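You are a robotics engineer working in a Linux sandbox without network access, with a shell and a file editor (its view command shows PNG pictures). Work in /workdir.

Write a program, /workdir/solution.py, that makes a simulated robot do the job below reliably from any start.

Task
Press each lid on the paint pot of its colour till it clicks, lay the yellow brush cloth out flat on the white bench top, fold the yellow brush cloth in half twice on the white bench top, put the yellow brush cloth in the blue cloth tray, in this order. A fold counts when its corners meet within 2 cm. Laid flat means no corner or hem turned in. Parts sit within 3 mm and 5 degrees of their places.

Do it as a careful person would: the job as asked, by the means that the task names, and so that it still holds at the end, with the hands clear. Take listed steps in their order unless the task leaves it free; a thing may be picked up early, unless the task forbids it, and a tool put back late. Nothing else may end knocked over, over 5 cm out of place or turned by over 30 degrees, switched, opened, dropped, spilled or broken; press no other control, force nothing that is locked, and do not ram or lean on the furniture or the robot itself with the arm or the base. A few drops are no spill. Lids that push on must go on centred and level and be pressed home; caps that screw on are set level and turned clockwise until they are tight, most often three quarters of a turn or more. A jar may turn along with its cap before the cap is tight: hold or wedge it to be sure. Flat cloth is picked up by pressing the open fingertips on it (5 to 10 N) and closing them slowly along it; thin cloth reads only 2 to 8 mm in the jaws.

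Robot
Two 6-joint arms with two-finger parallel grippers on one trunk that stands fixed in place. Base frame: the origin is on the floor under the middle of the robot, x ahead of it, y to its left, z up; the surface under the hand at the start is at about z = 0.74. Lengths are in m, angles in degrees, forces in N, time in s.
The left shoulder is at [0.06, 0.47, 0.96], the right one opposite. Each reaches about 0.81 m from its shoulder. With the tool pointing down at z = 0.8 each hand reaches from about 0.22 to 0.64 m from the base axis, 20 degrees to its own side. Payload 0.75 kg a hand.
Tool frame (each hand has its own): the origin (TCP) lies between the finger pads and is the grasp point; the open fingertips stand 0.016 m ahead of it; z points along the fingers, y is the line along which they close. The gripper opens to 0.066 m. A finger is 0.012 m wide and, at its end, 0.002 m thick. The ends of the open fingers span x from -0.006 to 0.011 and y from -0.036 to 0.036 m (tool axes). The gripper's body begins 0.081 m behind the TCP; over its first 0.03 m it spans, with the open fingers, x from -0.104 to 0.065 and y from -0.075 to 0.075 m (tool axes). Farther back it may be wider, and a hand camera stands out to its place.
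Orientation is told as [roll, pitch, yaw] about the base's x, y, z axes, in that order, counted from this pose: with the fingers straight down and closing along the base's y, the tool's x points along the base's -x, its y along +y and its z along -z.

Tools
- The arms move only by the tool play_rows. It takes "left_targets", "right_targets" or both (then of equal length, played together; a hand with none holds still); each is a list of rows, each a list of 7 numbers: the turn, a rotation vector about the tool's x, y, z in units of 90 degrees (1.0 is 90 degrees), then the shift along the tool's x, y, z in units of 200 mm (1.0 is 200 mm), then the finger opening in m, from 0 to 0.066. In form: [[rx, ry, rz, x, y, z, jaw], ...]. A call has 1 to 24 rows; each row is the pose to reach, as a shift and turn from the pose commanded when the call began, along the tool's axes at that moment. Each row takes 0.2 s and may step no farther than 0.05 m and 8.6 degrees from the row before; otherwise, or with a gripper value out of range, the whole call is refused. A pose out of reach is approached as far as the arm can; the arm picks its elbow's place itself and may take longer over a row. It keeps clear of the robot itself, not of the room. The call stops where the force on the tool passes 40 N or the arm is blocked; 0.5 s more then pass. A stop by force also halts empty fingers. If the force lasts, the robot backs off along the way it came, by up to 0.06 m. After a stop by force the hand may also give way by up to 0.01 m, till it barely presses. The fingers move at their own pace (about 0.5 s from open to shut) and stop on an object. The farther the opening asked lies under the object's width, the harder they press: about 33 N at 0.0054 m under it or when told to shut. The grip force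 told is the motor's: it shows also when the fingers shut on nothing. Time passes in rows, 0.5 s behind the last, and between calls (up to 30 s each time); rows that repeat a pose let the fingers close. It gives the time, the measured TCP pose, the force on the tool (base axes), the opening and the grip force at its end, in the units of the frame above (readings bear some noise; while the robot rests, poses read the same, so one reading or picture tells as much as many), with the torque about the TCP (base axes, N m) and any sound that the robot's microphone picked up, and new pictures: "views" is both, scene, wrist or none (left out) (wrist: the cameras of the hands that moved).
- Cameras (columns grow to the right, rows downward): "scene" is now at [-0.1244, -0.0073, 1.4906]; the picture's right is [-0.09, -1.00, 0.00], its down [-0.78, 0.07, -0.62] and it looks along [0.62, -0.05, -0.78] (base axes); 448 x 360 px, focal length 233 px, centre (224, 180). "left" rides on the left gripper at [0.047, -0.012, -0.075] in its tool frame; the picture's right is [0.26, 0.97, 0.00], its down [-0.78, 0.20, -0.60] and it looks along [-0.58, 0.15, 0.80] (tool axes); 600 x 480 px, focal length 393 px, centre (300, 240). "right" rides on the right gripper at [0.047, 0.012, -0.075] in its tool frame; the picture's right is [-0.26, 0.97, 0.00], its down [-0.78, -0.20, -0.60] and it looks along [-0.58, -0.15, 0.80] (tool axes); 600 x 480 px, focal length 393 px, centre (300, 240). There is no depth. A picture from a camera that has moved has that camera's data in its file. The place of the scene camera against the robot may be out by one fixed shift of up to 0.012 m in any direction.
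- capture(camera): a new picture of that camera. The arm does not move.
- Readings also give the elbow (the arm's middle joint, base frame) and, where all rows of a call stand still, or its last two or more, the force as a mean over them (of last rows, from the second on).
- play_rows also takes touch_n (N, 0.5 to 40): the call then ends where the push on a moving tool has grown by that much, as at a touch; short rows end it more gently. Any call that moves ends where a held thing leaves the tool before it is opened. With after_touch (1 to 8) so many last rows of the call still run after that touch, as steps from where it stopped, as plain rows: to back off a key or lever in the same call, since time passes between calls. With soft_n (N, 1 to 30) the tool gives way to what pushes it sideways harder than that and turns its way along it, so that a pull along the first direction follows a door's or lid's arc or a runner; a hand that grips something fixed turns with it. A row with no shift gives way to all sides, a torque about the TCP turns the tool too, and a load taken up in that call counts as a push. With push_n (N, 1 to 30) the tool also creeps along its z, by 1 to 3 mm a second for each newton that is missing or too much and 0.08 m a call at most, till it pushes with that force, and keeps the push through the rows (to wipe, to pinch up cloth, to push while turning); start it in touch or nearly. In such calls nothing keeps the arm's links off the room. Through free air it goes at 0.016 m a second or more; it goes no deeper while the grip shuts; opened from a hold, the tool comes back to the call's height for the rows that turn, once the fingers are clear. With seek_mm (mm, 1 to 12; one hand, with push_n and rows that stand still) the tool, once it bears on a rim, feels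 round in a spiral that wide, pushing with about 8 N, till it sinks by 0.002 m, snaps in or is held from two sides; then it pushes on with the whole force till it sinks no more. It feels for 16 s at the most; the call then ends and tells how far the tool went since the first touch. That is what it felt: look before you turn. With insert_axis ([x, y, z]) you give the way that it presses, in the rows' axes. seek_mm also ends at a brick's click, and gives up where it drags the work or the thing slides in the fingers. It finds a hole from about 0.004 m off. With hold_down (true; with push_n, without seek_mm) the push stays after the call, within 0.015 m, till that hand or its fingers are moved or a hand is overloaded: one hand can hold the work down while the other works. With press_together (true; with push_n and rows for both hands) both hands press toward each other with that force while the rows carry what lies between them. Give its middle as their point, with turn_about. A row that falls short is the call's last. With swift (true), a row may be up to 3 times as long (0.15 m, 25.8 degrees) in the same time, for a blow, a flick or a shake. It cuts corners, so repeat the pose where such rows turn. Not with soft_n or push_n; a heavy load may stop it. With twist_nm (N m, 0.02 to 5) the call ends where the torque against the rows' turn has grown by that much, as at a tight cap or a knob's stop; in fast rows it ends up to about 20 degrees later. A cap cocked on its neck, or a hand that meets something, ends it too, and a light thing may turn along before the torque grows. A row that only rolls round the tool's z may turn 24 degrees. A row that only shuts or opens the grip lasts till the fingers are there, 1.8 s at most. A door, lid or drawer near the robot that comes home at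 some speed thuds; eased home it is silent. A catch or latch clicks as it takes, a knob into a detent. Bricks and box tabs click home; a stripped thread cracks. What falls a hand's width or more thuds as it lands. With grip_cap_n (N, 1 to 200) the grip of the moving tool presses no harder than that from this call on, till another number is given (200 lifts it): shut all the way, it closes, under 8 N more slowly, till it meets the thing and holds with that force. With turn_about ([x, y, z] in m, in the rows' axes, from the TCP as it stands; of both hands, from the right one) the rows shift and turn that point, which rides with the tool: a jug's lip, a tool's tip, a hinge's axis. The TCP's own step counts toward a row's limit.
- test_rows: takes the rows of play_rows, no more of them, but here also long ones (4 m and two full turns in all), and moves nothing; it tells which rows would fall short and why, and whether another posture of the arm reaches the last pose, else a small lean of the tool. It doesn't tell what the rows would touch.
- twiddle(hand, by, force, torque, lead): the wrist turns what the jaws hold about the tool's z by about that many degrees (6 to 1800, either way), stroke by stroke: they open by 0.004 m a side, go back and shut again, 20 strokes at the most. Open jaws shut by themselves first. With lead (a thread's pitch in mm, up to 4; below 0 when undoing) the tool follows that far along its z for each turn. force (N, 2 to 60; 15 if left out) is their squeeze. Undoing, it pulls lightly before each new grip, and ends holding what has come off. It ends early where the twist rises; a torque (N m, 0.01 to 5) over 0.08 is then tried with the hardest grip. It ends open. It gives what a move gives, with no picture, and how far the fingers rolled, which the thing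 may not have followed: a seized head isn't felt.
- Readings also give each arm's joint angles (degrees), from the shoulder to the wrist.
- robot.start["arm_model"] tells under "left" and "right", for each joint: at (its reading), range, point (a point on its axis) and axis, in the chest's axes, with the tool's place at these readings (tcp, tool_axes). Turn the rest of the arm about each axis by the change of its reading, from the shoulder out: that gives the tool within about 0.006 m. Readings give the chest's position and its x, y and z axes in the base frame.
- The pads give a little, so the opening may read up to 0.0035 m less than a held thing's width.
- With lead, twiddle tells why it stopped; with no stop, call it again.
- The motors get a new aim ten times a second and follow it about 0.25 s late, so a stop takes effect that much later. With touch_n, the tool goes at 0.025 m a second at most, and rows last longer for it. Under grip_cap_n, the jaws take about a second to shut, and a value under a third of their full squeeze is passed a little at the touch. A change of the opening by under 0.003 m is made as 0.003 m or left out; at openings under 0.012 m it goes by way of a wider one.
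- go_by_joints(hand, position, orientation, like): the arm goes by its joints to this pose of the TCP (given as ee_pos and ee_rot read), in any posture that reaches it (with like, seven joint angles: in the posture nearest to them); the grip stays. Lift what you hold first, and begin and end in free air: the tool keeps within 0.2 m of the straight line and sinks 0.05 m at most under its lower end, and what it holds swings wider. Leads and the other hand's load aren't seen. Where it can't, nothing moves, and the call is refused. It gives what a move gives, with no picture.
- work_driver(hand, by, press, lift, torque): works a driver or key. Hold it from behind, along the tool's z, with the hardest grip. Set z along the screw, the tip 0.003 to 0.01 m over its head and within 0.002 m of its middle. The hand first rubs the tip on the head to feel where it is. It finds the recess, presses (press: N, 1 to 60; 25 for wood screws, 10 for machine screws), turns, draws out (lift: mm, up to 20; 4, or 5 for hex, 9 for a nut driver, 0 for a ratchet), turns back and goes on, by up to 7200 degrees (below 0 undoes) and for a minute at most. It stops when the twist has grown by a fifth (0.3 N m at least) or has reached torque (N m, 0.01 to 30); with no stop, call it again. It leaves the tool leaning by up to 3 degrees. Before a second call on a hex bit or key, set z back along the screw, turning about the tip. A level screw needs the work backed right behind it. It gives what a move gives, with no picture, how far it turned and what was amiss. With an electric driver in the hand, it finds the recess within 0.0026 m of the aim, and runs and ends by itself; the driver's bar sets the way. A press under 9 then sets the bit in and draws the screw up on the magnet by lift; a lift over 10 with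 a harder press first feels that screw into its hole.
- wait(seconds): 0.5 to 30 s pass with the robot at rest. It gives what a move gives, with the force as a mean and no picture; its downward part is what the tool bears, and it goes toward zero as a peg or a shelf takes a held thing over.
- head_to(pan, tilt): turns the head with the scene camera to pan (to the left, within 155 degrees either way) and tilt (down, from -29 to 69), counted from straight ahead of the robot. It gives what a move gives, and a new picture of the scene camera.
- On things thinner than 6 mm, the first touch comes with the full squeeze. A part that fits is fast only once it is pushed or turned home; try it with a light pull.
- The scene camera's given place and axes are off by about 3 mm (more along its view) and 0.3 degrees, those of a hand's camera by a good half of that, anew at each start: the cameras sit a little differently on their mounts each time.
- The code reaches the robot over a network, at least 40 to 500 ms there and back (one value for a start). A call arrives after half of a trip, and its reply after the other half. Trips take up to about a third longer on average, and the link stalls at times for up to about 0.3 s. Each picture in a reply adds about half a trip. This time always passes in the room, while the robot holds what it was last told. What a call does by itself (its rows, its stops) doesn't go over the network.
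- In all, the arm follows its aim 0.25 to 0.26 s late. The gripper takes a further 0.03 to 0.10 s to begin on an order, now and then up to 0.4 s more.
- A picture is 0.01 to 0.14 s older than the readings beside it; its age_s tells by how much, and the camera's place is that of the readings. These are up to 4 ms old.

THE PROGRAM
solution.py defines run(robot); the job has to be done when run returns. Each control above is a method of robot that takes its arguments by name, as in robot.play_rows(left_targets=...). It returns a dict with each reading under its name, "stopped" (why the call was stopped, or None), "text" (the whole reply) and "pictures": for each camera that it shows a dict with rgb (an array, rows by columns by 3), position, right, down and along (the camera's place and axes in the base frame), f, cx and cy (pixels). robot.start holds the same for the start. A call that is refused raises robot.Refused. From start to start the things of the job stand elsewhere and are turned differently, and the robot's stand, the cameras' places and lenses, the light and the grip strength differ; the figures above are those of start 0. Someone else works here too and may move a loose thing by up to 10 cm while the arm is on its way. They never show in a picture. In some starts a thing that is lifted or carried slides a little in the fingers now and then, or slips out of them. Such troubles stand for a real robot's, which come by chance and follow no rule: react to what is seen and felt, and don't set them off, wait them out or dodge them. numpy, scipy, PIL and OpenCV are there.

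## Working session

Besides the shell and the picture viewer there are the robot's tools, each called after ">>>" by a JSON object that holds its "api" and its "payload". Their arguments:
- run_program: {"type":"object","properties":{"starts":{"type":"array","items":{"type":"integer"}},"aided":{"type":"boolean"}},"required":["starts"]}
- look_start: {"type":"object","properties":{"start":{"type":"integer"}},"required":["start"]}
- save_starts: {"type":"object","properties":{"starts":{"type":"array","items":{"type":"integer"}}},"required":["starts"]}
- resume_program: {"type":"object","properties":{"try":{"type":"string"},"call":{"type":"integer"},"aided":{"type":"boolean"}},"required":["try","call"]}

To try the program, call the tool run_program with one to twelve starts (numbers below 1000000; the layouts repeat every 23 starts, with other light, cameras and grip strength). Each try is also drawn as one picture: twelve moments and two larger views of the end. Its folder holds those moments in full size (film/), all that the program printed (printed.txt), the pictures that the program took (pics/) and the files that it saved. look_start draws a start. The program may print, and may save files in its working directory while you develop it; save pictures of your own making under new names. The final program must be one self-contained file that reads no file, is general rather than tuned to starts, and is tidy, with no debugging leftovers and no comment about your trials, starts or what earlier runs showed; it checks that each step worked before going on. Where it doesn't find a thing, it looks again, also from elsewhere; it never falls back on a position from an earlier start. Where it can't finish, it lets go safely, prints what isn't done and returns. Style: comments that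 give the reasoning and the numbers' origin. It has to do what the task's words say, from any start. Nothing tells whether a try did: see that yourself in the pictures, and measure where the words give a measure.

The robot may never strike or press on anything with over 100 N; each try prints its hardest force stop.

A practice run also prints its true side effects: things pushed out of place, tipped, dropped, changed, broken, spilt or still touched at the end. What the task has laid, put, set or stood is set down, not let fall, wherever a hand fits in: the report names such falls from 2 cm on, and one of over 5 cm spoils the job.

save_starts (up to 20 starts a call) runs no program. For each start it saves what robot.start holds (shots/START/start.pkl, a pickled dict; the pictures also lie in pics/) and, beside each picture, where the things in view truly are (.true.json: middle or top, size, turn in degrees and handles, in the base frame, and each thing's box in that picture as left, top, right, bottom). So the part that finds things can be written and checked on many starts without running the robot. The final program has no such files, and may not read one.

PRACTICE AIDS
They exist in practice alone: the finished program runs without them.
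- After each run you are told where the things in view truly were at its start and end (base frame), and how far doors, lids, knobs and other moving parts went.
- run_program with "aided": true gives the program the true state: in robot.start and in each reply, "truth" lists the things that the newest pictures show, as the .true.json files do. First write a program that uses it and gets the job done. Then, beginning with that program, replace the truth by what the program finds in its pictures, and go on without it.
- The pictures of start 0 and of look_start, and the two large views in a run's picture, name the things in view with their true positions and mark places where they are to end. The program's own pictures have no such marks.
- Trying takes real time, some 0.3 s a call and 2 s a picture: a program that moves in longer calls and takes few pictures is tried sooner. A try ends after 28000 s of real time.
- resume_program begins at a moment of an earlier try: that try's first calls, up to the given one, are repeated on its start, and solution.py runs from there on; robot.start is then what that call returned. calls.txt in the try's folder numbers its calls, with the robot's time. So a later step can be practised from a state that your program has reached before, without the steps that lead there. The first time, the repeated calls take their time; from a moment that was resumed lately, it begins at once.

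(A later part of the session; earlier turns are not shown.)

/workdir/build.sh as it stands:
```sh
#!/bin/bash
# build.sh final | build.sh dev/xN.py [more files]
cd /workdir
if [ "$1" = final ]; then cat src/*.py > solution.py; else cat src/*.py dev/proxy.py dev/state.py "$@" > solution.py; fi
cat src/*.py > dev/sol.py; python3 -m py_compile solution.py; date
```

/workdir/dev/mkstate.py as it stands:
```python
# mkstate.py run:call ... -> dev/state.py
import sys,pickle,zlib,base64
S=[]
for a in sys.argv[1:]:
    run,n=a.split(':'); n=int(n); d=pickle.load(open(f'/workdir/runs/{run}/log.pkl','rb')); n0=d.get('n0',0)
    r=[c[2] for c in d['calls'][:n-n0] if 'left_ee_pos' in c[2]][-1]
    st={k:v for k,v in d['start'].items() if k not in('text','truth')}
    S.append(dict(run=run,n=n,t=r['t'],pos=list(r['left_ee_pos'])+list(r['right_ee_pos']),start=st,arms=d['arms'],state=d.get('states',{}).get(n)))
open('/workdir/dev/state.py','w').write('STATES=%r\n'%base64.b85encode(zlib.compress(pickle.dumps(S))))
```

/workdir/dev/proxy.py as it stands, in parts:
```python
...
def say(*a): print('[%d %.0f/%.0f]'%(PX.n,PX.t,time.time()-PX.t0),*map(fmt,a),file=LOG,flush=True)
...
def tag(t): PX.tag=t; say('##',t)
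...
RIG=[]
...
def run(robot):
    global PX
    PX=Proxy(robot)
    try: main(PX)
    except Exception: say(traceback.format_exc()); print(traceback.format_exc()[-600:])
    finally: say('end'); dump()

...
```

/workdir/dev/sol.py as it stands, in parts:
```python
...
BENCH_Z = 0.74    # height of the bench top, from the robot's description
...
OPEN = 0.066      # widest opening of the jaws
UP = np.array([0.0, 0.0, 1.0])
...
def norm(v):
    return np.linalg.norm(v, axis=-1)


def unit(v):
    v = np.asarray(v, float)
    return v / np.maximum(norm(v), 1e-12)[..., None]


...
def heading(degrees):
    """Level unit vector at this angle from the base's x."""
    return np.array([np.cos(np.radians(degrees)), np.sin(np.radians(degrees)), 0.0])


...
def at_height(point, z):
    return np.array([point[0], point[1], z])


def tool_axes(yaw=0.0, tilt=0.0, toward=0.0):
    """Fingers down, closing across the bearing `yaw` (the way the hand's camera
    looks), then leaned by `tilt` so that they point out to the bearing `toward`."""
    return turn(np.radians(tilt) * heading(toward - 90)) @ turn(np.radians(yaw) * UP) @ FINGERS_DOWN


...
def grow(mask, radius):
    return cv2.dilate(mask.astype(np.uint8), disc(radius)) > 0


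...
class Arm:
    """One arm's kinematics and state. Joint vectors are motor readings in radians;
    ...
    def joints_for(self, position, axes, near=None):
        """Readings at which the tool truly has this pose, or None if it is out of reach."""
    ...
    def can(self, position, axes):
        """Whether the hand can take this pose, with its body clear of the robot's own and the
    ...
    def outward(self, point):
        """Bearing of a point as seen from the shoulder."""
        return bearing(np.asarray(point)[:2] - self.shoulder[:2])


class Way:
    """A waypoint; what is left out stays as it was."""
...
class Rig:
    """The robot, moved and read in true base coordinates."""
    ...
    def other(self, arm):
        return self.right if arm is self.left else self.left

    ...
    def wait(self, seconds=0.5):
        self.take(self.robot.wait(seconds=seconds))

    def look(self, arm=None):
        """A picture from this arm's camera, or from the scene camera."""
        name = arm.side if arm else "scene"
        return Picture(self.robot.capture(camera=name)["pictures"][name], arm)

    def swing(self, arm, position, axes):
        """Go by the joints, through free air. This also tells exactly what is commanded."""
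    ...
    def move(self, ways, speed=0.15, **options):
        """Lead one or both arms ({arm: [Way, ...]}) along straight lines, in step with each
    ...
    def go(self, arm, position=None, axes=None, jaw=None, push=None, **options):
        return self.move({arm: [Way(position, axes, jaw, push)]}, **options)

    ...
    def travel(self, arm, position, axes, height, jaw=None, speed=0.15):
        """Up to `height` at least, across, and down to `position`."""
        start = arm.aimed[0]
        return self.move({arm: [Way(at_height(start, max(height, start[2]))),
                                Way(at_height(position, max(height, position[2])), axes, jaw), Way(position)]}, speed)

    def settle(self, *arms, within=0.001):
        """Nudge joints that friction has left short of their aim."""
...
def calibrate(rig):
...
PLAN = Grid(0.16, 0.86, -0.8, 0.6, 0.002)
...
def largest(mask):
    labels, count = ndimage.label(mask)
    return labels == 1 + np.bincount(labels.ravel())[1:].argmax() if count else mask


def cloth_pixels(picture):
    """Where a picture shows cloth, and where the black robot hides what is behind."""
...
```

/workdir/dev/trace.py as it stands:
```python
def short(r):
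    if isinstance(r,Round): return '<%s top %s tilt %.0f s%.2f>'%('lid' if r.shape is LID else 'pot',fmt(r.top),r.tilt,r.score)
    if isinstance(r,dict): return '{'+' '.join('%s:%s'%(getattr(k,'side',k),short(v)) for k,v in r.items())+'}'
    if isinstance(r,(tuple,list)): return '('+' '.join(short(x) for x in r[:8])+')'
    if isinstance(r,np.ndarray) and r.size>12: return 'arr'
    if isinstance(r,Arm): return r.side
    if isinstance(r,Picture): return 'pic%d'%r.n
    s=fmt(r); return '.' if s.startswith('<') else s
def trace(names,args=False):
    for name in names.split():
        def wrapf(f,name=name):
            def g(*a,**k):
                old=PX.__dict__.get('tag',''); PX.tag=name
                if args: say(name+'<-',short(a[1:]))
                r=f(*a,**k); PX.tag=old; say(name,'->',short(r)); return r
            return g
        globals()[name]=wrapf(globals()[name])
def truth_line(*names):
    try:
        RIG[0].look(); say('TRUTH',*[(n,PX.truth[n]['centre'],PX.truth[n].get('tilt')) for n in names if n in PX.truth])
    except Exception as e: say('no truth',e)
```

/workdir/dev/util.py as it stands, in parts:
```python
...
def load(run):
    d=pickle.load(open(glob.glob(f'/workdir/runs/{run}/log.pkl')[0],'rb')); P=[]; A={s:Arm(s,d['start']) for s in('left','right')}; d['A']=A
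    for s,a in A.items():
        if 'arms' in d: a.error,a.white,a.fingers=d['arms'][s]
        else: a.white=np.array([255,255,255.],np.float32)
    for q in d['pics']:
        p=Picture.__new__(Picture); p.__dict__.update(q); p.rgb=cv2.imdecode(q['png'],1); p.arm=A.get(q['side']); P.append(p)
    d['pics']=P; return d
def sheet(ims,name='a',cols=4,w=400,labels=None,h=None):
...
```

View /workdir/dev/a.png

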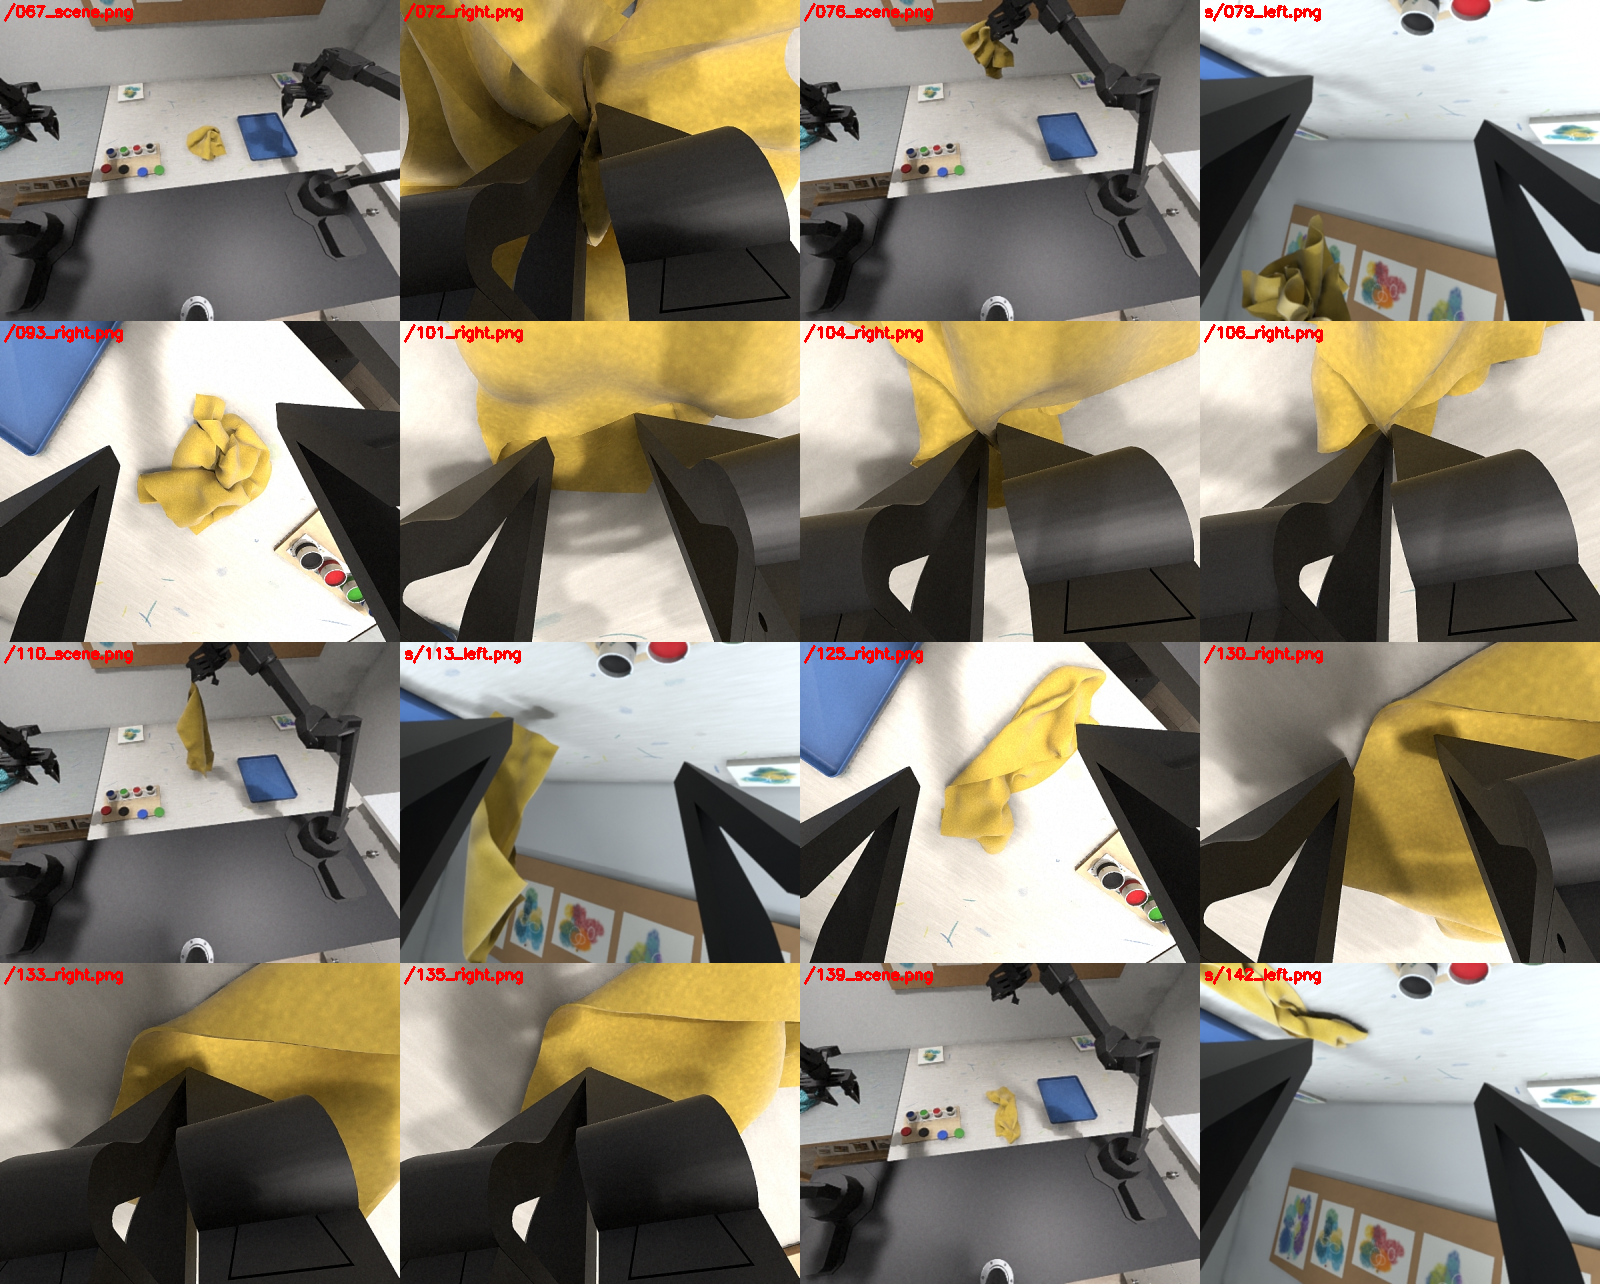

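```bash
cd /workdir
cd dev && cat > t1.py <<'E'
from util import *
d=pickle.load(open('/workdir/shots/0/start.pkl','rb'))
for s in('left','right'):
    a=Arm(s,d); print(np.degrees(a.limits).T)
a=Arm('left',d)
for p in ([.42,0,1.3],[.42,0,1.35],[.42,0,.86],[.42,0,1.1],[.32,.13,.95],[.32,.13,.85],[.42,.22,1.05],[.65,.05,1.12]):
    p=np.array(p); o=[]
    for lean in (0,30,45,60,75,90):
        for da in (0,):
            R=tool_axes(a.outward(p)+da,lean,a.outward(p)+da); q=a.joints_for(p,R)
            o.append((lean,a.can(p,R),None if q is None else np.degrees(q[[1,2,4]]).round().tolist()))
    print(p,[x for x in o if x[2]])
E
python3 t1.py
cat > mkcache.py <<'E'
# caches calibration results by start (development only)
import pickle,glob,zlib,base64,numpy as np
C={}
for f in sorted(glob.glob('/workdir/runs/*/log.pkl')):
    if int(f.split('/')[-2][:3])<11: continue
    d=pickle.load(open(f,'rb'))
    if d.get('n0',0) or not d.get('arms') or d['arms']['left'][1] is None: continue
    key=tuple(np.round(d['start']['left_joint angles']+d['start']['right_joint angles'],1).tolist())
    C[f.split('/')[-2].split('_')[1]]=(key,{s:(e,w,np.packbits(m)) for s,(e,w,m) in d['arms'].items()})
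print(sorted(C))
open('/workdir/dev/cache.py','w').write('CAL=%r\n'%base64.b85encode(zlib.compress(pickle.dumps(C)))+'''
def quick_calibrate(rig):
    import base64,zlib
    C=pickle.loads(zlib.decompress(base64.b85decode(CAL))); s=rig.robot.start
    me=np.array(s['left_joint angles']+s['right_joint angles'])
    name,(key,arms)=min(C.items(),key=lambda kv:norm(np.array(kv[1][0])-me))
    if norm(np.array(key)-me)>0.25: return calibrate(rig)
    say('cached',name); PX.name=name
    for a in rig.arms:
        a.error,a.white,m=arms[a.side]; a.fingers=np.unpackbits(m).reshape(480,600)>0
    for a in rig.arms: rig.swing(a,[0.32,0.42*a.sign,1.02],tool_axes())
''')
E
python3 mkcache.py; ls -la cache.py; python3 -c "
import pickle
for k in (0,23,1,24): d=pickle.load(open(f'/workdir/shots/{k}/start.pkl','rb')); print(k,d['left_joint angles'],d['right_joint angles'])"
```

```text
[[-175. -104.    2. -175. -105. -175.]
 [ 175.   70.  178.  175.  126.  175.]]
[[-175. -104.    2. -175. -105. -175.]
 [ 175.   70.  178.  175.  126.  175.]]
[0.42 0.   1.3 ] [(75, True, [9.0, 60.0, 36.0]), (90, True, [4.0, 77.0, 9.0])]
[0.42 0.   1.35] [(75, True, [16.0, 39.0, 50.0]), (90, True, [6.0, 64.0, 19.0])]
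[0.42 0.   0.86] [(30, True, [33.0, 83.0, 34.0]), (45, True, [29.0, 97.0, 8.0]), (60, True, [30.0, 107.0, -17.0]), (75, True, [36.0, 112.0, -43.0]), (90, True, [44.0, 111.0, -65.0])]
[0.42 0.   1.1 ] [(30, True, [30.0, 42.0, 79.0]), (45, True, [16.0, 70.0, 49.0]), (60, True, [9.0, 88.0, 23.0]), (75, True, [8.0, 101.0, -3.0]), (90, True, [10.0, 108.0, -29.0])]
[0.32 0.13 0.95] [(0, True, [15.0, 88.0, 77.0]), (30, True, [-2.0, 117.0, 35.0]), (45, True, [-7.0, 130.0, 12.0]), (60, True, [-7.0, 140.0, -14.0]), (75, True, [0.0, 148.0, -43.0]), (90, True, [13.0, 150.0, -74.0])]
[0.32 0.13 0.85] [(0, True, [22.0, 98.0, 60.0]), (30, True, [9.0, 125.0, 16.0]), (45, True, [8.0, 136.0, -10.0]), (60, True, [14.0, 144.0, -38.0]), (75, True, [26.0, 147.0, -68.0]), (90, True, [41.0, 145.0, -95.0])]
[0.42 0.22 1.05] [(0, True, [16.0, 67.0, 97.0]), (30, True, [-5.0, 100.0, 55.0]), (45, True, [-13.0, 115.0, 33.0]), (60, True, [-17.0, 127.0, 9.0]), (75, True, [-16.0, 138.0, -17.0]), (90, True, [-9.0, 145.0, -46.0])]
[0.65 0.05 1.12] [(60, False, [45.0, 26.0, 49.0]), (75, True, [34.0, 56.0, 15.0]), (90, True, [33.0, 68.0, -11.0])]
['start0', 'start10', 'start13', 'start14', 'start15', 'start16', 'start2', 'start20', 'start21', 'start22', 'start3', 'start8']
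-rw-r--r-- 1 agent agent 55422 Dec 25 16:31 cache.py
0 [12.4, 3.4, 0.0, 93.0, 0.1, 84.8, 12.3] [56.2, 36.6, 0.0, 46.8, 0.1, 98.0, 55.8]
23 [38.6, -0.7, 0.0, 93.1, 0.0, 88.8, 38.4] [55.2, 31.8, 0.0, 62.1, 0.1, 87.6, 54.9]
1 [29.0, -5.8, 0.0, 100.2, 0.1, 86.6, 28.9] [55.1, 31.1, 0.0, 56.0, 0.0, 94.3, 54.5]
24 [17.7, 2.4, 0.0, 100.2, 0.1, 78.6, 17.6] [57.0, 39.5, 0.0, 48.9, 0.0, 93.0, 56.6]
```

```bash
cd /workdir && cat > src/60_unfold.py <<'E'


# ---------------------------------------------------------------- taking hold of the cloth

LONG, SHORT = 0.37, 0.27   # the cloth's sides
DIAGONAL = np.hypot(LONG, SHORT)
HANG = np.array([0.42, -0.03, 1.35])   # both hands reach under this, and the cloth clears the pots
OVER_ALL = 0.83


def facing(arm, point, lean, aside=0.0):
    """Tool axes with fingers and camera turned outward, toward `point`."""
    way = arm.outward(point) + aside
    return tool_axes(way, lean, way)


def on_bench(point, axes, level=BENCH_Z):
    """Fingertip position at which the lowest edge of the leaning fingertips touches `point`."""
    lean = -axes[2, 0]
    edge = np.interp(lean, [-0.1, 0.1], [-0.006, 0.011])
    return at_height(point, level + 0.001) - edge * axes[:, 0]


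def pinch(rig, holds, opening, force=7.0):
    """Press the open fingertips on the cloth and shut them slowly; holds is {arm: (position, axes)}."""
    for arm, (position, axes) in holds.items():
        rig.travel(arm, position + 0.02 * UP, axes, OVER_ALL, opening)
    rig.settle(*holds)
    rig.move({arm: [Way(position), Way(push=-force * UP)] for arm, (position, _) in holds.items()}, speed=0.04)
    rig.move({arm: [Way(jaw=0.0)] for arm in holds}, speed=0.04)
    rig.move({arm: [Way(push=0 * UP), Way(position + 0.012 * UP)] for arm, (position, _) in holds.items()}, speed=0.05)


def lowest_ray(picture, holder):
    """The ray to the lowest point of the hanging cloth, or None if that is hidden."""
    cloth, hidden = cloth_pixels(picture)
    pixels = np.argwhere(largest(cloth))[:, ::-1]
    if len(pixels) < 300:
        return None
    rays = unit(picture.rays(pixels))
    lowest = rays[:, 2] < rays[:, 2].min() + 0.004
    u, v = pixels[lowest].mean(0).round().astype(int)
    if grow(np.pad(hidden, 1, constant_values=True), 5)[v + 1, u + 1]:
        return None
    return unit(rays[lowest].mean(0))


def find_tail(rig, holder):
    """The lowest point of the cloth that hangs from `holder`, seen by the other hand."""
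    arm, top = rig.other(holder), holder.position
    tail, lines = top - 0.33 * UP, []
    for aside in (0, 25, -25, 10, -10):
        axes = facing(arm, top, 62, aside)
        position = tail - (0.19 if lines else 0.22) * heading(arm.outward(top) + aside)
        rig.go(arm, position, axes, OPEN, speed=0.2)
        picture = rig.look(arm)
        ray = lowest_ray(picture, holder)
        if ray is None:
            continue
        lines.append((picture.position, ray))
        across = [np.eye(3) - np.outer(ray, ray) for _, ray in lines] + [0.002 * np.diag([1, 1, 0])]
        through = [origin for origin, _ in lines] + [top]
        tail = np.linalg.solve(sum(across), sum(a @ p for a, p in zip(across, through)))
        if len(lines) == 3:
            return tail
    return None


def take_tail(rig, arm, tail):
    way = heading(arm.outward(tail))
    grip = tail + 0.02 * UP + 0.018 * way
    rig.move({arm: [Way(grip - 0.12 * way, facing(arm, tail, 85), OPEN), Way(grip)]}, speed=0.1)
    rig.go(arm, jaw=0.0, speed=0.05)


def hand_over(rig, holder, length):
    """The other hand, which has the tail, takes the cloth up, and `holder` lets go."""
    arm = rig.other(holder)
    apart = min(0.12, 0.3 * length)
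    side = {hand: HANG + [0, hand.sign * apart, 0] for hand in rig.arms}
    rig.move({holder: [Way(side[holder], facing(holder, side[holder], 80))],
              arm: [Way(side[arm], facing(arm, side[arm], 80))]})
    rig.go(holder, jaw=OPEN)
    back = side[holder] - 0.12 * heading(holder.outward(side[holder])) - 0.1 * UP
    rig.move({holder: [Way(back, facing(holder, back, 60))], arm: [Way(HANG, facing(arm, HANG, 80))]})
E
cat > dev/xc.py <<'E'
def cloth(): return PX.truth['yellow brush cloth']
def own(): return np.array(cloth()['own_corners'])
def st(t):
    tag(t); RIG[0].look(); c=cloth(); o=own()
    say(t,'own',o,'open',c['lies_open'],'top',c['top_z'],'w',[a.width for a in RIG[0].arms],'d',[norm(o-a.position).round(3) for a in RIG[0].arms])
E
cat > dev/x10.py <<'E'
trace('find_tail lowest_ray')
def main(robot):
    rig=Rig(robot); quick_calibrate(rig); st('start')
    arm=rig.right; p=np.array(cloth()['centre']); p[1]-=.02
    R=next(facing(arm,p,l) for l in range(0,46,5) if arm.can(at_height(p,.75),facing(arm,p,l)) and arm.can(at_height(p,.83),facing(arm,p,l)))
    rig.swing(arm,at_height(p,.9),R)
    pinch(rig,{arm:(on_bench(p,R),R)},.035); say('w',arm.width)
    rig.move({arm:[Way(at_height(p,1.1)),Way(HANG,facing(arm,HANG,80))]})
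    o=rig.other(arm); rig.swing(o,[.28,.16*o.sign,1.02],facing(o,HANG,62))
    for k in range(4):
        rig.wait(1); st('hang%d'%k); tail=find_tail(rig,arm)
        if tail is None: break
        L=norm(tail-arm.position); say('L',L); o=rig.other(arm)
        take_tail(rig,o,tail); st('taken'); rig.look(o)
        if k>0 and L>.40: break
        hand_over(rig,arm,L); arm=o
    half=(L-.03)/2
    rig.move({a:[Way(np.array([.42,-.06+a.sign*.12,1.15]),facing(a,[.42,-.06+a.sign*.12],60)),Way(np.array([.42,-.06+a.sign*half,1.05]),tool_axes(-a.sign*70,10,-a.sign*70))] for a in rig.arms})
    rig.wait(1); st('stretched'); say('F',rig.left.force,rig.right.force)
    for a in rig.arms: rig.look(a)
E
./build.sh dev/cache.py dev/trace.py dev/xc.py dev/x10.py
```

```text
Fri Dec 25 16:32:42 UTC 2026
```

>>> {"api": "run_program", "payload": {"starts": [0,2,8,15], "aided": true}}

```text
start 0: the program ran to its end; ended at 44 s after 22 calls; force stops 0; side effects: brush cloth is still touched; picture: runs/015_start0/film.png
truly, at the start (base frame, m): paint pot strip middle [0.441, 0.382, 0.765], turned -73.0 degrees; blue pot lid middle [0.354, 0.2, 0.754], turned 95.0 degrees; green pot lid middle [0.365, 0.109, 0.754], turned -119.0 degrees; red pot lid middle [0.316, 0.373, 0.751], turned 53.0 degrees; black pot lid middle [0.347, 0.267, 0.754], turned 95.0 degrees; yellow brush cloth middle [0.495, -0.048, 0.763], its own corners [[0.417, -0.129, 0.741], [0.49, -0.067, 0.741], [0.587, 0.026, 0.747], [0.415, -0.086, 0.757]], 22% lying open; white bench top top [0.6, -0.23, 0.74], turned -90.0 degrees; cloth tray top [0.457, -0.447, 0.744], turned -116.0 degrees; paint pot board middle [0.395, 0.238, 0.744], turned -85.0 degrees
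truly, at the end (base frame, m): paint pot strip middle [0.441, 0.382, 0.765], turned -73.0 degrees; blue pot lid middle [0.354, 0.2, 0.754], turned 95.0 degrees; green pot lid middle [0.365, 0.109, 0.754], turned -119.0 degrees; red pot lid middle [0.316, 0.373, 0.751], turned 53.0 degrees; black pot lid middle [0.347, 0.267, 0.754], turned 95.0 degrees; yellow brush cloth middle [0.421, -0.003, 1.306], its own corners [[0.381, -0.069, 1.25], [0.474, -0.005, 1.202], [0.408, 0.049, 1.241], [0.424, 0.039, 1.212]], 13% lying open; white bench top top [0.6, -0.23, 0.74], turned -90.0 degrees; cloth tray top [0.457, -0.447, 0.744], turned -116.0 degrees
Traceback (most recent call last):
  File "solution.py", line 1240, in run
    try: main(PX)
         ~~~~^^^^
  File "solution.py", line 1308, in main
    take_tail(rig,o,tail); st('taken'); rig.look(o)
    ~~~~~~~~~^^^^^^^^^^^^
  File "solution.py", line 1176, in take_tail
    rig.move({arm: [Way(grip - 0.12 * way, facing(arm, tail, 85), OPEN), Way(grip)]}, speed=0.1)
    ~~~~~~~~^^^^^^^^^^^^^^^^^^^^^^^^^^^^^^^^^^^^^^^^^^^^^^^^^^^^^^^^^^^^^^^^^^^^^^^^^^^^^^^^^^^^
  File "solution.py", line 432, in move
    raise GiveUp("a pose is out of reach")
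<run_path>.GiveUp: a pose is out of reach

start 2: the program ran to its end; ended at 37 s after 22 calls; force stops 0; side effects: brush cloth is still touched; picture: runs/015_start2/film.png
truly, at the start (base frame, m): paint pot strip middle [0.428, 0.344, 0.766], turned -94.0 degrees; blue pot lid middle [0.278, 0.209, 0.754], turned 9.0 degrees; green pot lid middle [0.33, 0.284, 0.754], turned 89.0 degrees; red pot lid middle [0.317, 0.375, 0.753], turned -51.0 degrees; black pot lid middle [0.385, 0.122, 0.754], turned 164.0 degrees; yellow brush cloth middle [0.47, -0.113, 0.763], its own corners [[0.386, -0.194, 0.742], [0.472, -0.141, 0.741], [0.557, -0.053, 0.741], [0.376, -0.109, 0.75]], 23% lying open; white bench top top [0.6, -0.23, 0.74], turned -90.0 degrees; cloth tray top [0.418, -0.507, 0.744], turned -78.0 degrees; paint pot board middle [0.361, 0.234, 0.744], turned -96.0 degrees
truly, at the end (base frame, m): paint pot strip middle [0.428, 0.344, 0.766], turned -94.0 degrees; blue pot lid middle [0.278, 0.209, 0.754], turned 9.0 degrees; green pot lid middle [0.33, 0.284, 0.754], turned 89.0 degrees; red pot lid middle [0.317, 0.375, 0.753], turned -51.0 degrees; black pot lid middle [0.385, 0.122, 0.754], turned 164.0 degrees; yellow brush cloth middle [0.431, 0.0, 1.286], its own corners [[0.396, -0.049, 1.236], [0.449, 0.04, 1.26], [0.488, -0.008, 1.113], [0.441, 0.032, 1.215]], 12% lying open; white bench top top [0.6, -0.23, 0.74], turned -90.0 degrees; cloth tray top [0.418, -0.507, 0.744], turned -78.0 degrees; paint pot board middle [0.361, 0.234, 0.744], turned -96.0 degrees
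Traceback (most recent call last):
  File "solution.py", line 1240, in run
    try: main(PX)
         ~~~~^^^^
  File "solution.py", line 1308, in main
    take_tail(rig,o,tail); st('taken'); rig.look(o)
    ~~~~~~~~~^^^^^^^^^^^^
  File "solution.py", line 1176, in take_tail
    rig.move({arm: [Way(grip - 0.12 * way, facing(arm, tail, 85), OPEN), Way(grip)]}, speed=0.1)
    ~~~~~~~~^^^^^^^^^^^^^^^^^^^^^^^^^^^^^^^^^^^^^^^^^^^^^^^^^^^^^^^^^^^^^^^^^^^^^^^^^^^^^^^^^^^^
  File "solution.py", line 432, in move
    raise GiveUp("a pose is out of reach")
<run_path>.GiveUp: a pose is out of reach

start 8: the program ran to its end; ended at 45 s after 22 calls; force stops 0; side effects: brush cloth is still touched; picture: runs/015_start8/film.png
truly, at the start (base frame, m): paint pot strip middle [0.419, 0.283, 0.766], turned -83.0 degrees; blue pot lid middle [0.315, 0.208, 0.754], turned 86.0 degrees; green pot lid middle [0.353, 0.107, 0.754], turned 141.0 degrees; red pot lid middle [0.302, 0.369, 0.753], turned 109.0 degrees; black pot lid middle [0.319, 0.275, 0.754], turned 86.0 degrees; yellow brush cloth middle [0.486, -0.096, 0.758], its own corners [[0.411, -0.188, 0.741], [0.487, -0.12, 0.741], [0.569, -0.064, 0.741], [0.398, -0.122, 0.747]], 28% lying open; white bench top top [0.6, -0.23, 0.74], turned -90.0 degrees; cloth tray top [0.435, -0.346, 0.744], turned -75.0 degrees; paint pot board middle [0.362, 0.239, 0.744], turned -94.0 degrees; blue cloth tray middle [0.435, -0.346, 0.752], turned -75.0 degrees
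truly, at the end (base frame, m): paint pot strip middle [0.419, 0.283, 0.766], turned -83.0 degrees; blue pot lid middle [0.315, 0.208, 0.754], turned 86.0 degrees; green pot lid middle [0.353, 0.107, 0.754], turned 141.0 degrees; red pot lid middle [0.302, 0.369, 0.753], turned 109.0 degrees; black pot lid middle [0.319, 0.275, 0.754], turned 86.0 degrees; yellow brush cloth middle [0.442, -0.008, 1.279], its own corners [[0.396, -0.026, 1.216], [0.443, -0.064, 1.175], [0.5, -0.031, 1.17], [0.423, 0.038, 1.184]], 14% lying open; white bench top top [0.6, -0.23, 0.74], turned -90.0 degrees; cloth tray top [0.435, -0.346, 0.744], turned -75.0 degrees; paint pot board middle [0.362, 0.239, 0.744], turned -94.0 degrees
Traceback (most recent call last):
  File "solution.py", line 1240, in run
    try: main(PX)
         ~~~~^^^^
  File "solution.py", line 1308, in main
    take_tail(rig,o,tail); st('taken'); rig.look(o)
    ~~~~~~~~~^^^^^^^^^^^^
  File "solution.py", line 1176, in take_tail
    rig.move({arm: [Way(grip - 0.12 * way, facing(arm, tail, 85), OPEN), Way(grip)]}, speed=0.1)
    ~~~~~~~~^^^^^^^^^^^^^^^^^^^^^^^^^^^^^^^^^^^^^^^^^^^^^^^^^^^^^^^^^^^^^^^^^^^^^^^^^^^^^^^^^^^^
  File "solution.py", line 432, in move
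    raise GiveUp("a pose is out of reach")
<run_path>.GiveUp: a pose is out of reach

start 15: the program ran to its end; ended at 38 s after 21 calls; force stops 0; side effects: brush cloth is still touched; picture: runs/015_start15/film.png
truly, at the start (base frame, m): paint pot strip middle [0.457, 0.332, 0.764], turned 96.0 degrees; blue pot lid middle [0.271, 0.199, 0.753], turned -78.0 degrees; green pot lid middle [0.344, 0.152, 0.754], turned 94.0 degrees; red pot lid middle [0.329, 0.351, 0.754], turned 130.0 degrees; black pot lid middle [0.316, 0.268, 0.754], turned 91.0 degrees; yellow brush cloth middle [0.457, -0.088, 0.762], its own corners [[0.377, -0.17, 0.745], [0.474, -0.104, 0.741], [0.532, -0.009, 0.741], [0.395, -0.103, 0.761]], 24% lying open; white bench top top [0.6, -0.23, 0.74], turned -90.0 degrees; cloth tray top [0.428, -0.404, 0.744], turned -100.0 degrees; paint pot board middle [0.362, 0.235, 0.744], turned -89.0 degrees
truly, at the end (base frame, m): paint pot strip middle [0.457, 0.332, 0.764], turned 96.0 degrees; blue pot lid middle [0.271, 0.199, 0.753], turned -78.0 degrees; green pot lid middle [0.344, 0.152, 0.754], turned 94.0 degrees; red pot lid middle [0.329, 0.351, 0.754], turned 130.0 degrees; black pot lid middle [0.316, 0.268, 0.754], turned 91.0 degrees; yellow brush cloth middle [0.433, -0.005, 1.264], its own corners [[0.425, -0.03, 1.226], [0.495, -0.008, 1.107], [0.446, -0.007, 1.108], [0.412, -0.027, 1.293]], 13% lying open; white bench top top [0.6, -0.23, 0.74], turned -90.0 degrees; cloth tray top [0.428, -0.404, 0.744], turned -100.0 degrees; paint pot board middle [0.362, 0.235, 0.744], turned -89.0 degrees
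Traceback (most recent call last):
  File "solution.py", line 1240, in run
    try: main(PX)
         ~~~~^^^^
  File "solution.py", line 1308, in main
    take_tail(rig,o,tail); st('taken'); rig.look(o)
    ~~~~~~~~~^^^^^^^^^^^^
  File "solution.py", line 1176, in take_tail
    rig.move({arm: [Way(grip - 0.12 * way, facing(arm, tail, 85), OPEN), Way(grip)]}, speed=0.1)
    ~~~~~~~~^^^^^^^^^^^^^^^^^^^^^^^^^^^^^^^^^^^^^^^^^^^^^^^^^^^^^^^^^^^^^^^^^^^^^^^^^^^^^^^^^^^^
  File "solution.py", line 432, in move
    raise GiveUp("a pose is out of reach")
<run_path>.GiveUp: a pose is out of reach
```

```bash
cd /workdir && sed -i 's/print(traceback.format_exc()\[-600:\])/print(traceback.format_exc().strip().split("\\n")[-1][-90:])/' dev/proxy.py && for s in 0 15; do dev/lg 015_start$s '^\[' 260; done; cd dev; python3 -c "
from util import *
P=[p for r in ('015_start0','015_start2','015_start15') for p in load(r)['pics'][1:5]]
sheet([p.rgb[::-1,::-1] if p.arm else p.rgb for p in P],'a',4,380)"
```

```text
[0 0/0] cached start0
[2 4/2] ## start
[3 4/2] start own [[0.417 -0.129 0.741] [0.49 -0.067 0.741] [0.587 0.026 0.747] [0.415 -0.086 0.757]] open 0.22 top 0.812 w [0.0659, 0.0659] d [[0.622 0.585 0.547 0.576], [0.414 0.48 0.586 0.435]]
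[11 23/41] w 0.003
[15 34/67] ## hang0
[16 34/69] hang0 own [[0.381 -0.069 1.25 ] [0.474 -0.005 1.201] [0.408 0.049 1.241] [0.424 0.039 1.212]] open 0.13 top 1.385 w [0.0659, 0.003] d [[0.338 0.309 0.276 0.266], [0.115 0.162 0.136 0.155]]
[18 36/72] lowest_ray -> [0.6341 -0.6138 0.4702]
[20 39/79] lowest_ray -> [0.8788 -0.4771 0.0033]
[22 43/89] lowest_ray -> [0.1513 -0.9854 0.0783]
[22 43/89] find_tail -> [0.441 0.004 1.2008]
[22 43/89] L 0.1557
[22 43/89] Traceback (most recent call last):
[22 43/89] end
[0 0/0] cached start15
[2 4/2] ## start
[3 4/2] start own [[0.377 -0.17 0.745] [0.474 -0.104 0.741] [0.532 -0.009 0.741] [0.395 -0.103 0.761]] open 0.24 top 0.809 w [0.066, 0.066] d [[0.653 0.613 0.553 0.588], [0.375 0.448 0.539 0.415]]
[10 19/36] w 0.0029
[14 30/57] ## hang0
[15 30/58] hang0 own [[0.426 -0.03 1.225] [0.495 -0.008 1.107] [0.446 -0.007 1.108] [0.412 -0.027 1.293]] open 0.13 top 1.38 w [0.066, 0.0029] d [[0.313 0.284 0.249 0.354], [0.125 0.255 0.244 0.057]]
[17 31/61] lowest_ray -> [0.7322 -0.6318 0.2542]
[19 34/67] lowest_ray -> [0.844 -0.5357 0.0267]
[21 38/75] lowest_ray -> [0.0203 -0.9986 0.0489]
[21 38/75] find_tail -> [0.4567 0.0003 1.1146]
[21 38/75] L 0.2402
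[21 38/75] Traceback (most recent call last):
[21 38/75] end
```

View /workdir/dev/a.png

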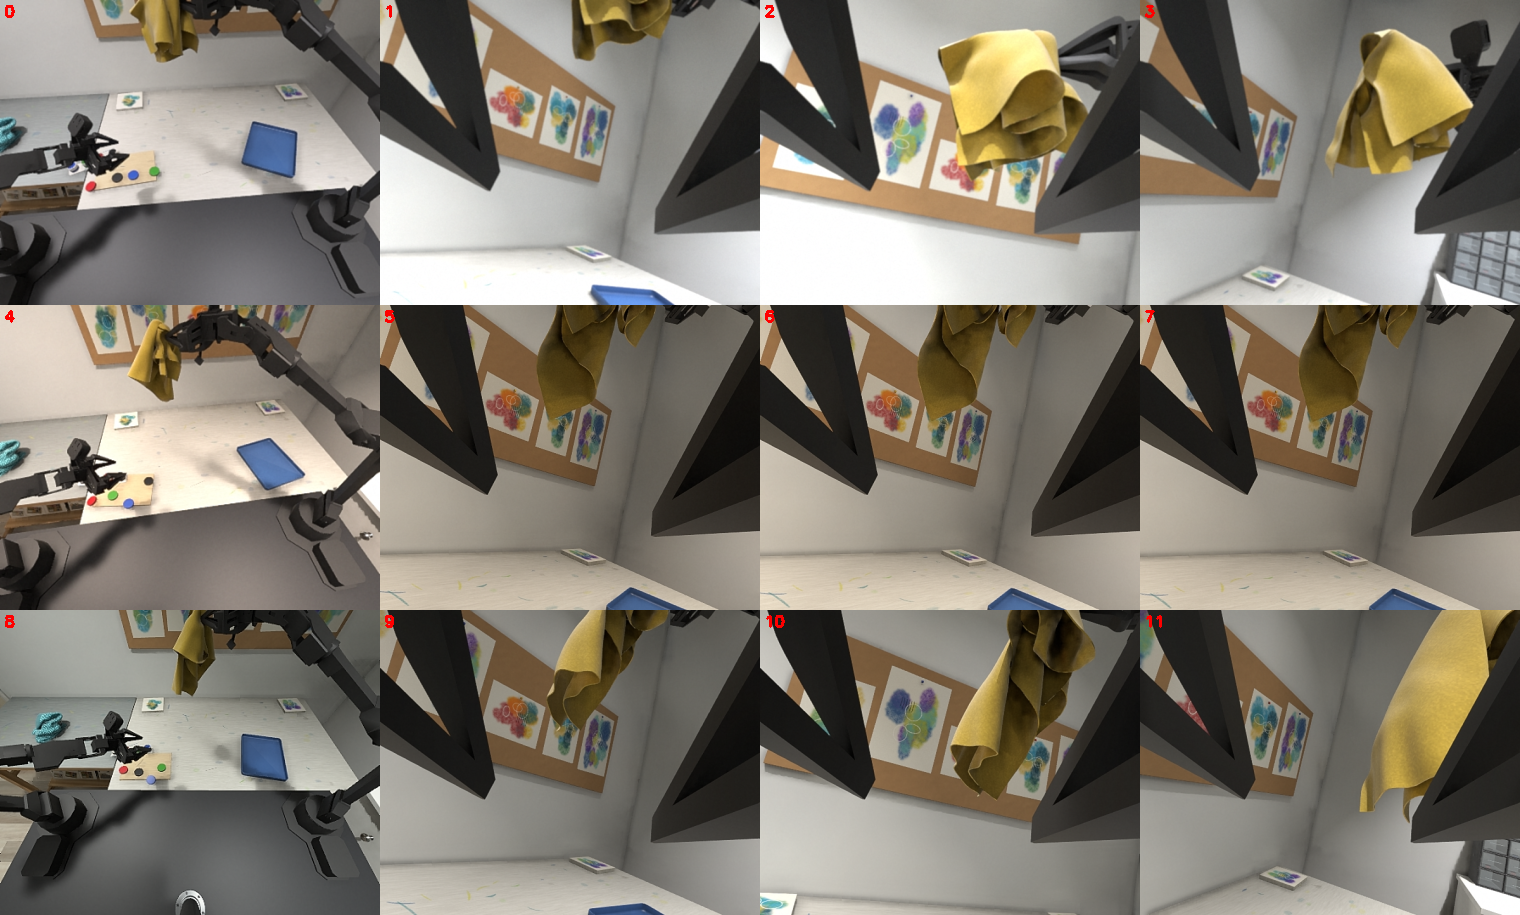

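```bash
cd /workdir && dev/lg 015_start2 '>>' 260; cd dev; python3 -c "
from util import *
for r in ('015_start2','015_start15'):
  d=load(r)
  for k,(n,kw,o) in enumerate(d['calls']):
    if k>8 and 'left_ee_pos' in o: print(k+1,n,o['left_joint angles'],o['right_joint angles'],o['stopped'], np.degrees(d['states'][k+1]['left'][0]).round(), np.degrees(d['states'][k+1]['right'][0]).round())
"
```

```text
10 play_rows [9.7, -17.7, 0.0, 113.1, 1.6, 88.3, 11.0] [38.5, 49.8, 0.0, 68.9, 3.6, 62.2, -0.6] None [ 10. -18. 113.   2.  88.  11.] [38. 51. 69.  4. 62. -1.]
11 play_rows [9.7, -17.7, 0.0, 113.1, 1.6, 88.3, 11.0] [38.5, 49.1, 0.0, 68.7, 3.8, 63.8, -0.6] None [ 10. -18. 113.   2.  88.  11.] [38. 49. 69.  4. 64. -1.]
12 play_rows [9.7, -17.8, 0.0, 113.1, 1.6, 88.3, 11.0] [47.2, 6.3, 0.0, 55.4, 6.9, 51.5, -2.1] None [ 10. -18. 113.   2.  88.  11.] [47.  7. 54.  7. 52. -2.]
13 play_rows [9.7, -17.8, 0.0, 113.1, 1.6, 88.3, 11.0] [49.5, 4.8, 0.0, 58.7, 4.3, 38.0, -0.5] None [ 10. -18. 113.   2.  88.  11.] [50.  5. 58.  4. 38. -1.]
14 go_by_joints [53.6, -26.1, 0.0, 142.5, -21.0, 5.6, 23.3] [49.5, 4.8, 0.0, 58.7, 4.4, 38.0, -0.5] None [ 54. -26. 143. -21.   5.  24.] [50.  5. 58.  4. 38. -1.]
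15 wait [53.6, -26.2, 0.0, 142.7, -21.5, 5.4, 23.6] [49.5, 4.8, 0.0, 58.7, 4.4, 38.0, -0.5] None [ 54. -26. 143. -21.   5.  24.] [50.  5. 58.  4. 38. -1.]
17 play_rows [53.7, -22.9, 0.0, 140.9, 5.3, 4.1, -3.9] [49.5, 4.8, 0.0, 58.8, 4.4, 37.9, -0.5] None [ 53. -23. 141.  12.   4. -10.] [50.  5. 58.  4. 38. -1.]
19 play_rows [53.5, -22.9, 0.0, 140.8, 7.3, 4.1, -5.7] [49.5, 4.8, 0.0, 58.8, 4.4, 37.9, -0.6] None [ 75. -15. 118. -62.  50.  81.] [50.  5. 58.  4. 38. -1.]
21 play_rows [53.1, -23.0, 0.0, 140.5, 10.0, 4.6, -8.8] [49.5, 4.8, 0.0, 58.8, 4.4, 37.9, -0.6] None [ 12.  -3. 105.  66.  67. -90.] [50.  5. 58.  4. 38. -1.]
10 play_rows [10.1, -17.6, 0.0, 112.9, 0.6, 85.8, 12.5] [41.4, 50.9, 0.0, 66.1, 4.1, 62.9, -2.5] None [ 10. -18. 113.   1.  86.  13.] [41. 51. 66.  4. 63. -2.]
11 play_rows [10.1, -17.6, 0.0, 112.9, 0.6, 85.8, 12.4] [47.9, 7.9, 0.0, 53.2, 6.3, 50.0, -3.4] None [ 10. -18. 113.   1.  86.  13.] [48.  8. 53.  6. 50. -3.]
12 play_rows [10.1, -17.6, 0.0, 112.9, 0.6, 85.8, 12.4] [49.7, 5.5, 0.0, 57.6, 4.3, 36.3, -2.3] None [ 10. -18. 113.   1.  86.  13.] [50.  5. 58.  4. 36. -2.]
13 go_by_joints [54.3, -26.2, 0.0, 142.5, -28.7, 3.3, 31.0] [49.7, 5.4, 0.0, 57.6, 4.0, 36.3, -2.3] None [ 55. -26. 143. -28.   3.  30.] [50.  5. 58.  4. 36. -2.]
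14 wait [54.3, -26.2, 0.0, 142.5, -28.8, 3.3, 31.0] [49.7, 5.4, 0.0, 57.6, 4.0, 36.3, -2.3] None [ 55. -26. 143. -28.   3.  30.] [50.  5. 58.  4. 36. -2.]
16 play_rows [53.7, -22.4, 0.0, 140.5, -29.2, 1.6, 31.1] [49.7, 5.4, 0.0, 57.6, 4.0, 36.3, -2.3] None [ 54. -22. 140. -20.   2.  22.] [50.  5. 58.  4. 36. -2.]
18 play_rows [75.1, -14.3, 0.0, 116.7, -61.5, 47.3, 80.6] [49.8, 5.4, 0.0, 57.6, 4.0, 36.3, -2.3] None [ 75. -14. 116. -62.  47.  81.] [50.  5. 58.  4. 36. -2.]
20 play_rows [18.8, 8.7, 0.0, 86.8, 60.6, 61.4, -77.9] [49.8, 5.4, 0.0, 57.6, 4.0, 36.3, -2.3] None [ 19.   9.  86.  61.  62. -78.] [50.  5. 58.  4. 36. -2.]
```

```bash
cd /workdir/dev; python3 -c "
from util import *
d=load('015_start2')
for k in (16,18): print(d['calls'][k][2]['text'][:900]); print(d['calls'][k][2].keys())
"
```

```text
t: 34.1
left_ee_pos: [0.2792, 0.169, 1.0132]
left_ee_rot: [-2.6, -58.0, -51.1]
left_force: [0.1, -0.1, -0.2]
left_torque: [0.05, 0.05, 0.02]
left_width: 0.066
left_gripper_force: 0.0
left_joint angles: [53.7, -22.9, 0.0, 140.9, 5.3, 4.1, -3.9]
left_elbow: [0.0229, 0.52, 1.2587]
right_ee_pos: [0.4091, -0.0467, 1.3482]
right_ee_rot: [16.8, -78.1, 35.1]
right_force: [0.0, 2.1, 1.7]
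right_torque: [-0.06, 0.06, -0.02]
right_width: 0.0036
right_gripper_force: 30.8
right_joint angles: [49.5, 4.8, 0.0, 58.8, 4.4, 37.9, -0.5]
right_elbow: [0.1151, -0.406, 1.254]
left joints allow a turn about the tool's z of: [180.0, -200.0]
chest position: [0.0001, -0.0, 0.96]
chest axes: [[1.0, 0.0, 0.0], [0.0, 1.0, 0.0], [0.0, 0.0, 1.0]]
head pan, tilt: [-8.3, 49.3]
dict_keys(['stopped', 'text', 't', 'left_ee_pos', 'left_ee_rot', 'left_force', 'left_torque', 'left_width', 'left_gripper_force', 'left_joint angles', 'left_elbow', 'right_ee_pos', 'right_ee_rot', 'right_force', 'right_torque', 'right_width', 'right_gripper_force', 'right_joint angles', 'right_elbow', "left joints allow a turn about the tool's z of", 'chest position', 'chest axes', 'head pan, tilt', 'truth', 'pictures'])
t: 35.5
left_ee_pos: [0.2802, 0.1695, 1.0137]
left_ee_rot: [-3.1, -58.1, -50.4]
left_force: [-0.4, 0.7, -1.7]
left_torque: [0.02, 0.01, 0.01]
left_width: 0.066
left_gripper_force: 0.0
left_joint angles: [53.5, -22.9, 0.0, 140.8, 7.3, 4.1, -5.7]
left_elbow: [0.0229, 0.52, 1.2587]
left hand out of reach, approached as far as the arm can: row 1 (row 1: the arm can't take that pose from this posture; short by 0.02 m and 7.0 degrees)
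right_ee_pos: [0.4091, -0.0468, 1.3481]
right_ee_rot: [16.8, -78.1, 35.1]
right_force: [1.2, 1.8, 1.1]
right_torque: [-0.04, 0.04, -0.03]
right_width: 0.0036
right_gripper_force: 31.2
right_joint angles: [49.5, 4.8, 0.0, 58.8, 4.4, 37.9, -0.6]
right_elbow: [0.1151, -0.406, 1.254]
left joints allow a turn about the tool's z of: [190.0, -190.0]
chest position: [0.0001, -0.0, 0.96]
chest axes: [[1.0, 0.0, 0.0], [0.0, 1.0, 0.0], [0.0, 0.0, 1.0]]
head pan, tilt: [-8.3
dict_keys(['stopped', 'text', 't', 'left_ee_pos', 'left_ee_rot', 'left_force', 'left_torque', 'left_width', 'left_gripper_force', 'left_joint angles', 'left_elbow', 'left hand out of reach, approached as far as the arm can', 'right_ee_pos', 'right_ee_rot', 'right_force', 'right_torque', 'right_width', 'right_gripper_force', 'right_joint angles', 'right_elbow', "left joints allow a turn about the tool's z of", 'chest position', 'chest axes', 'head pan, tilt', 'truth', 'pictures'])
```

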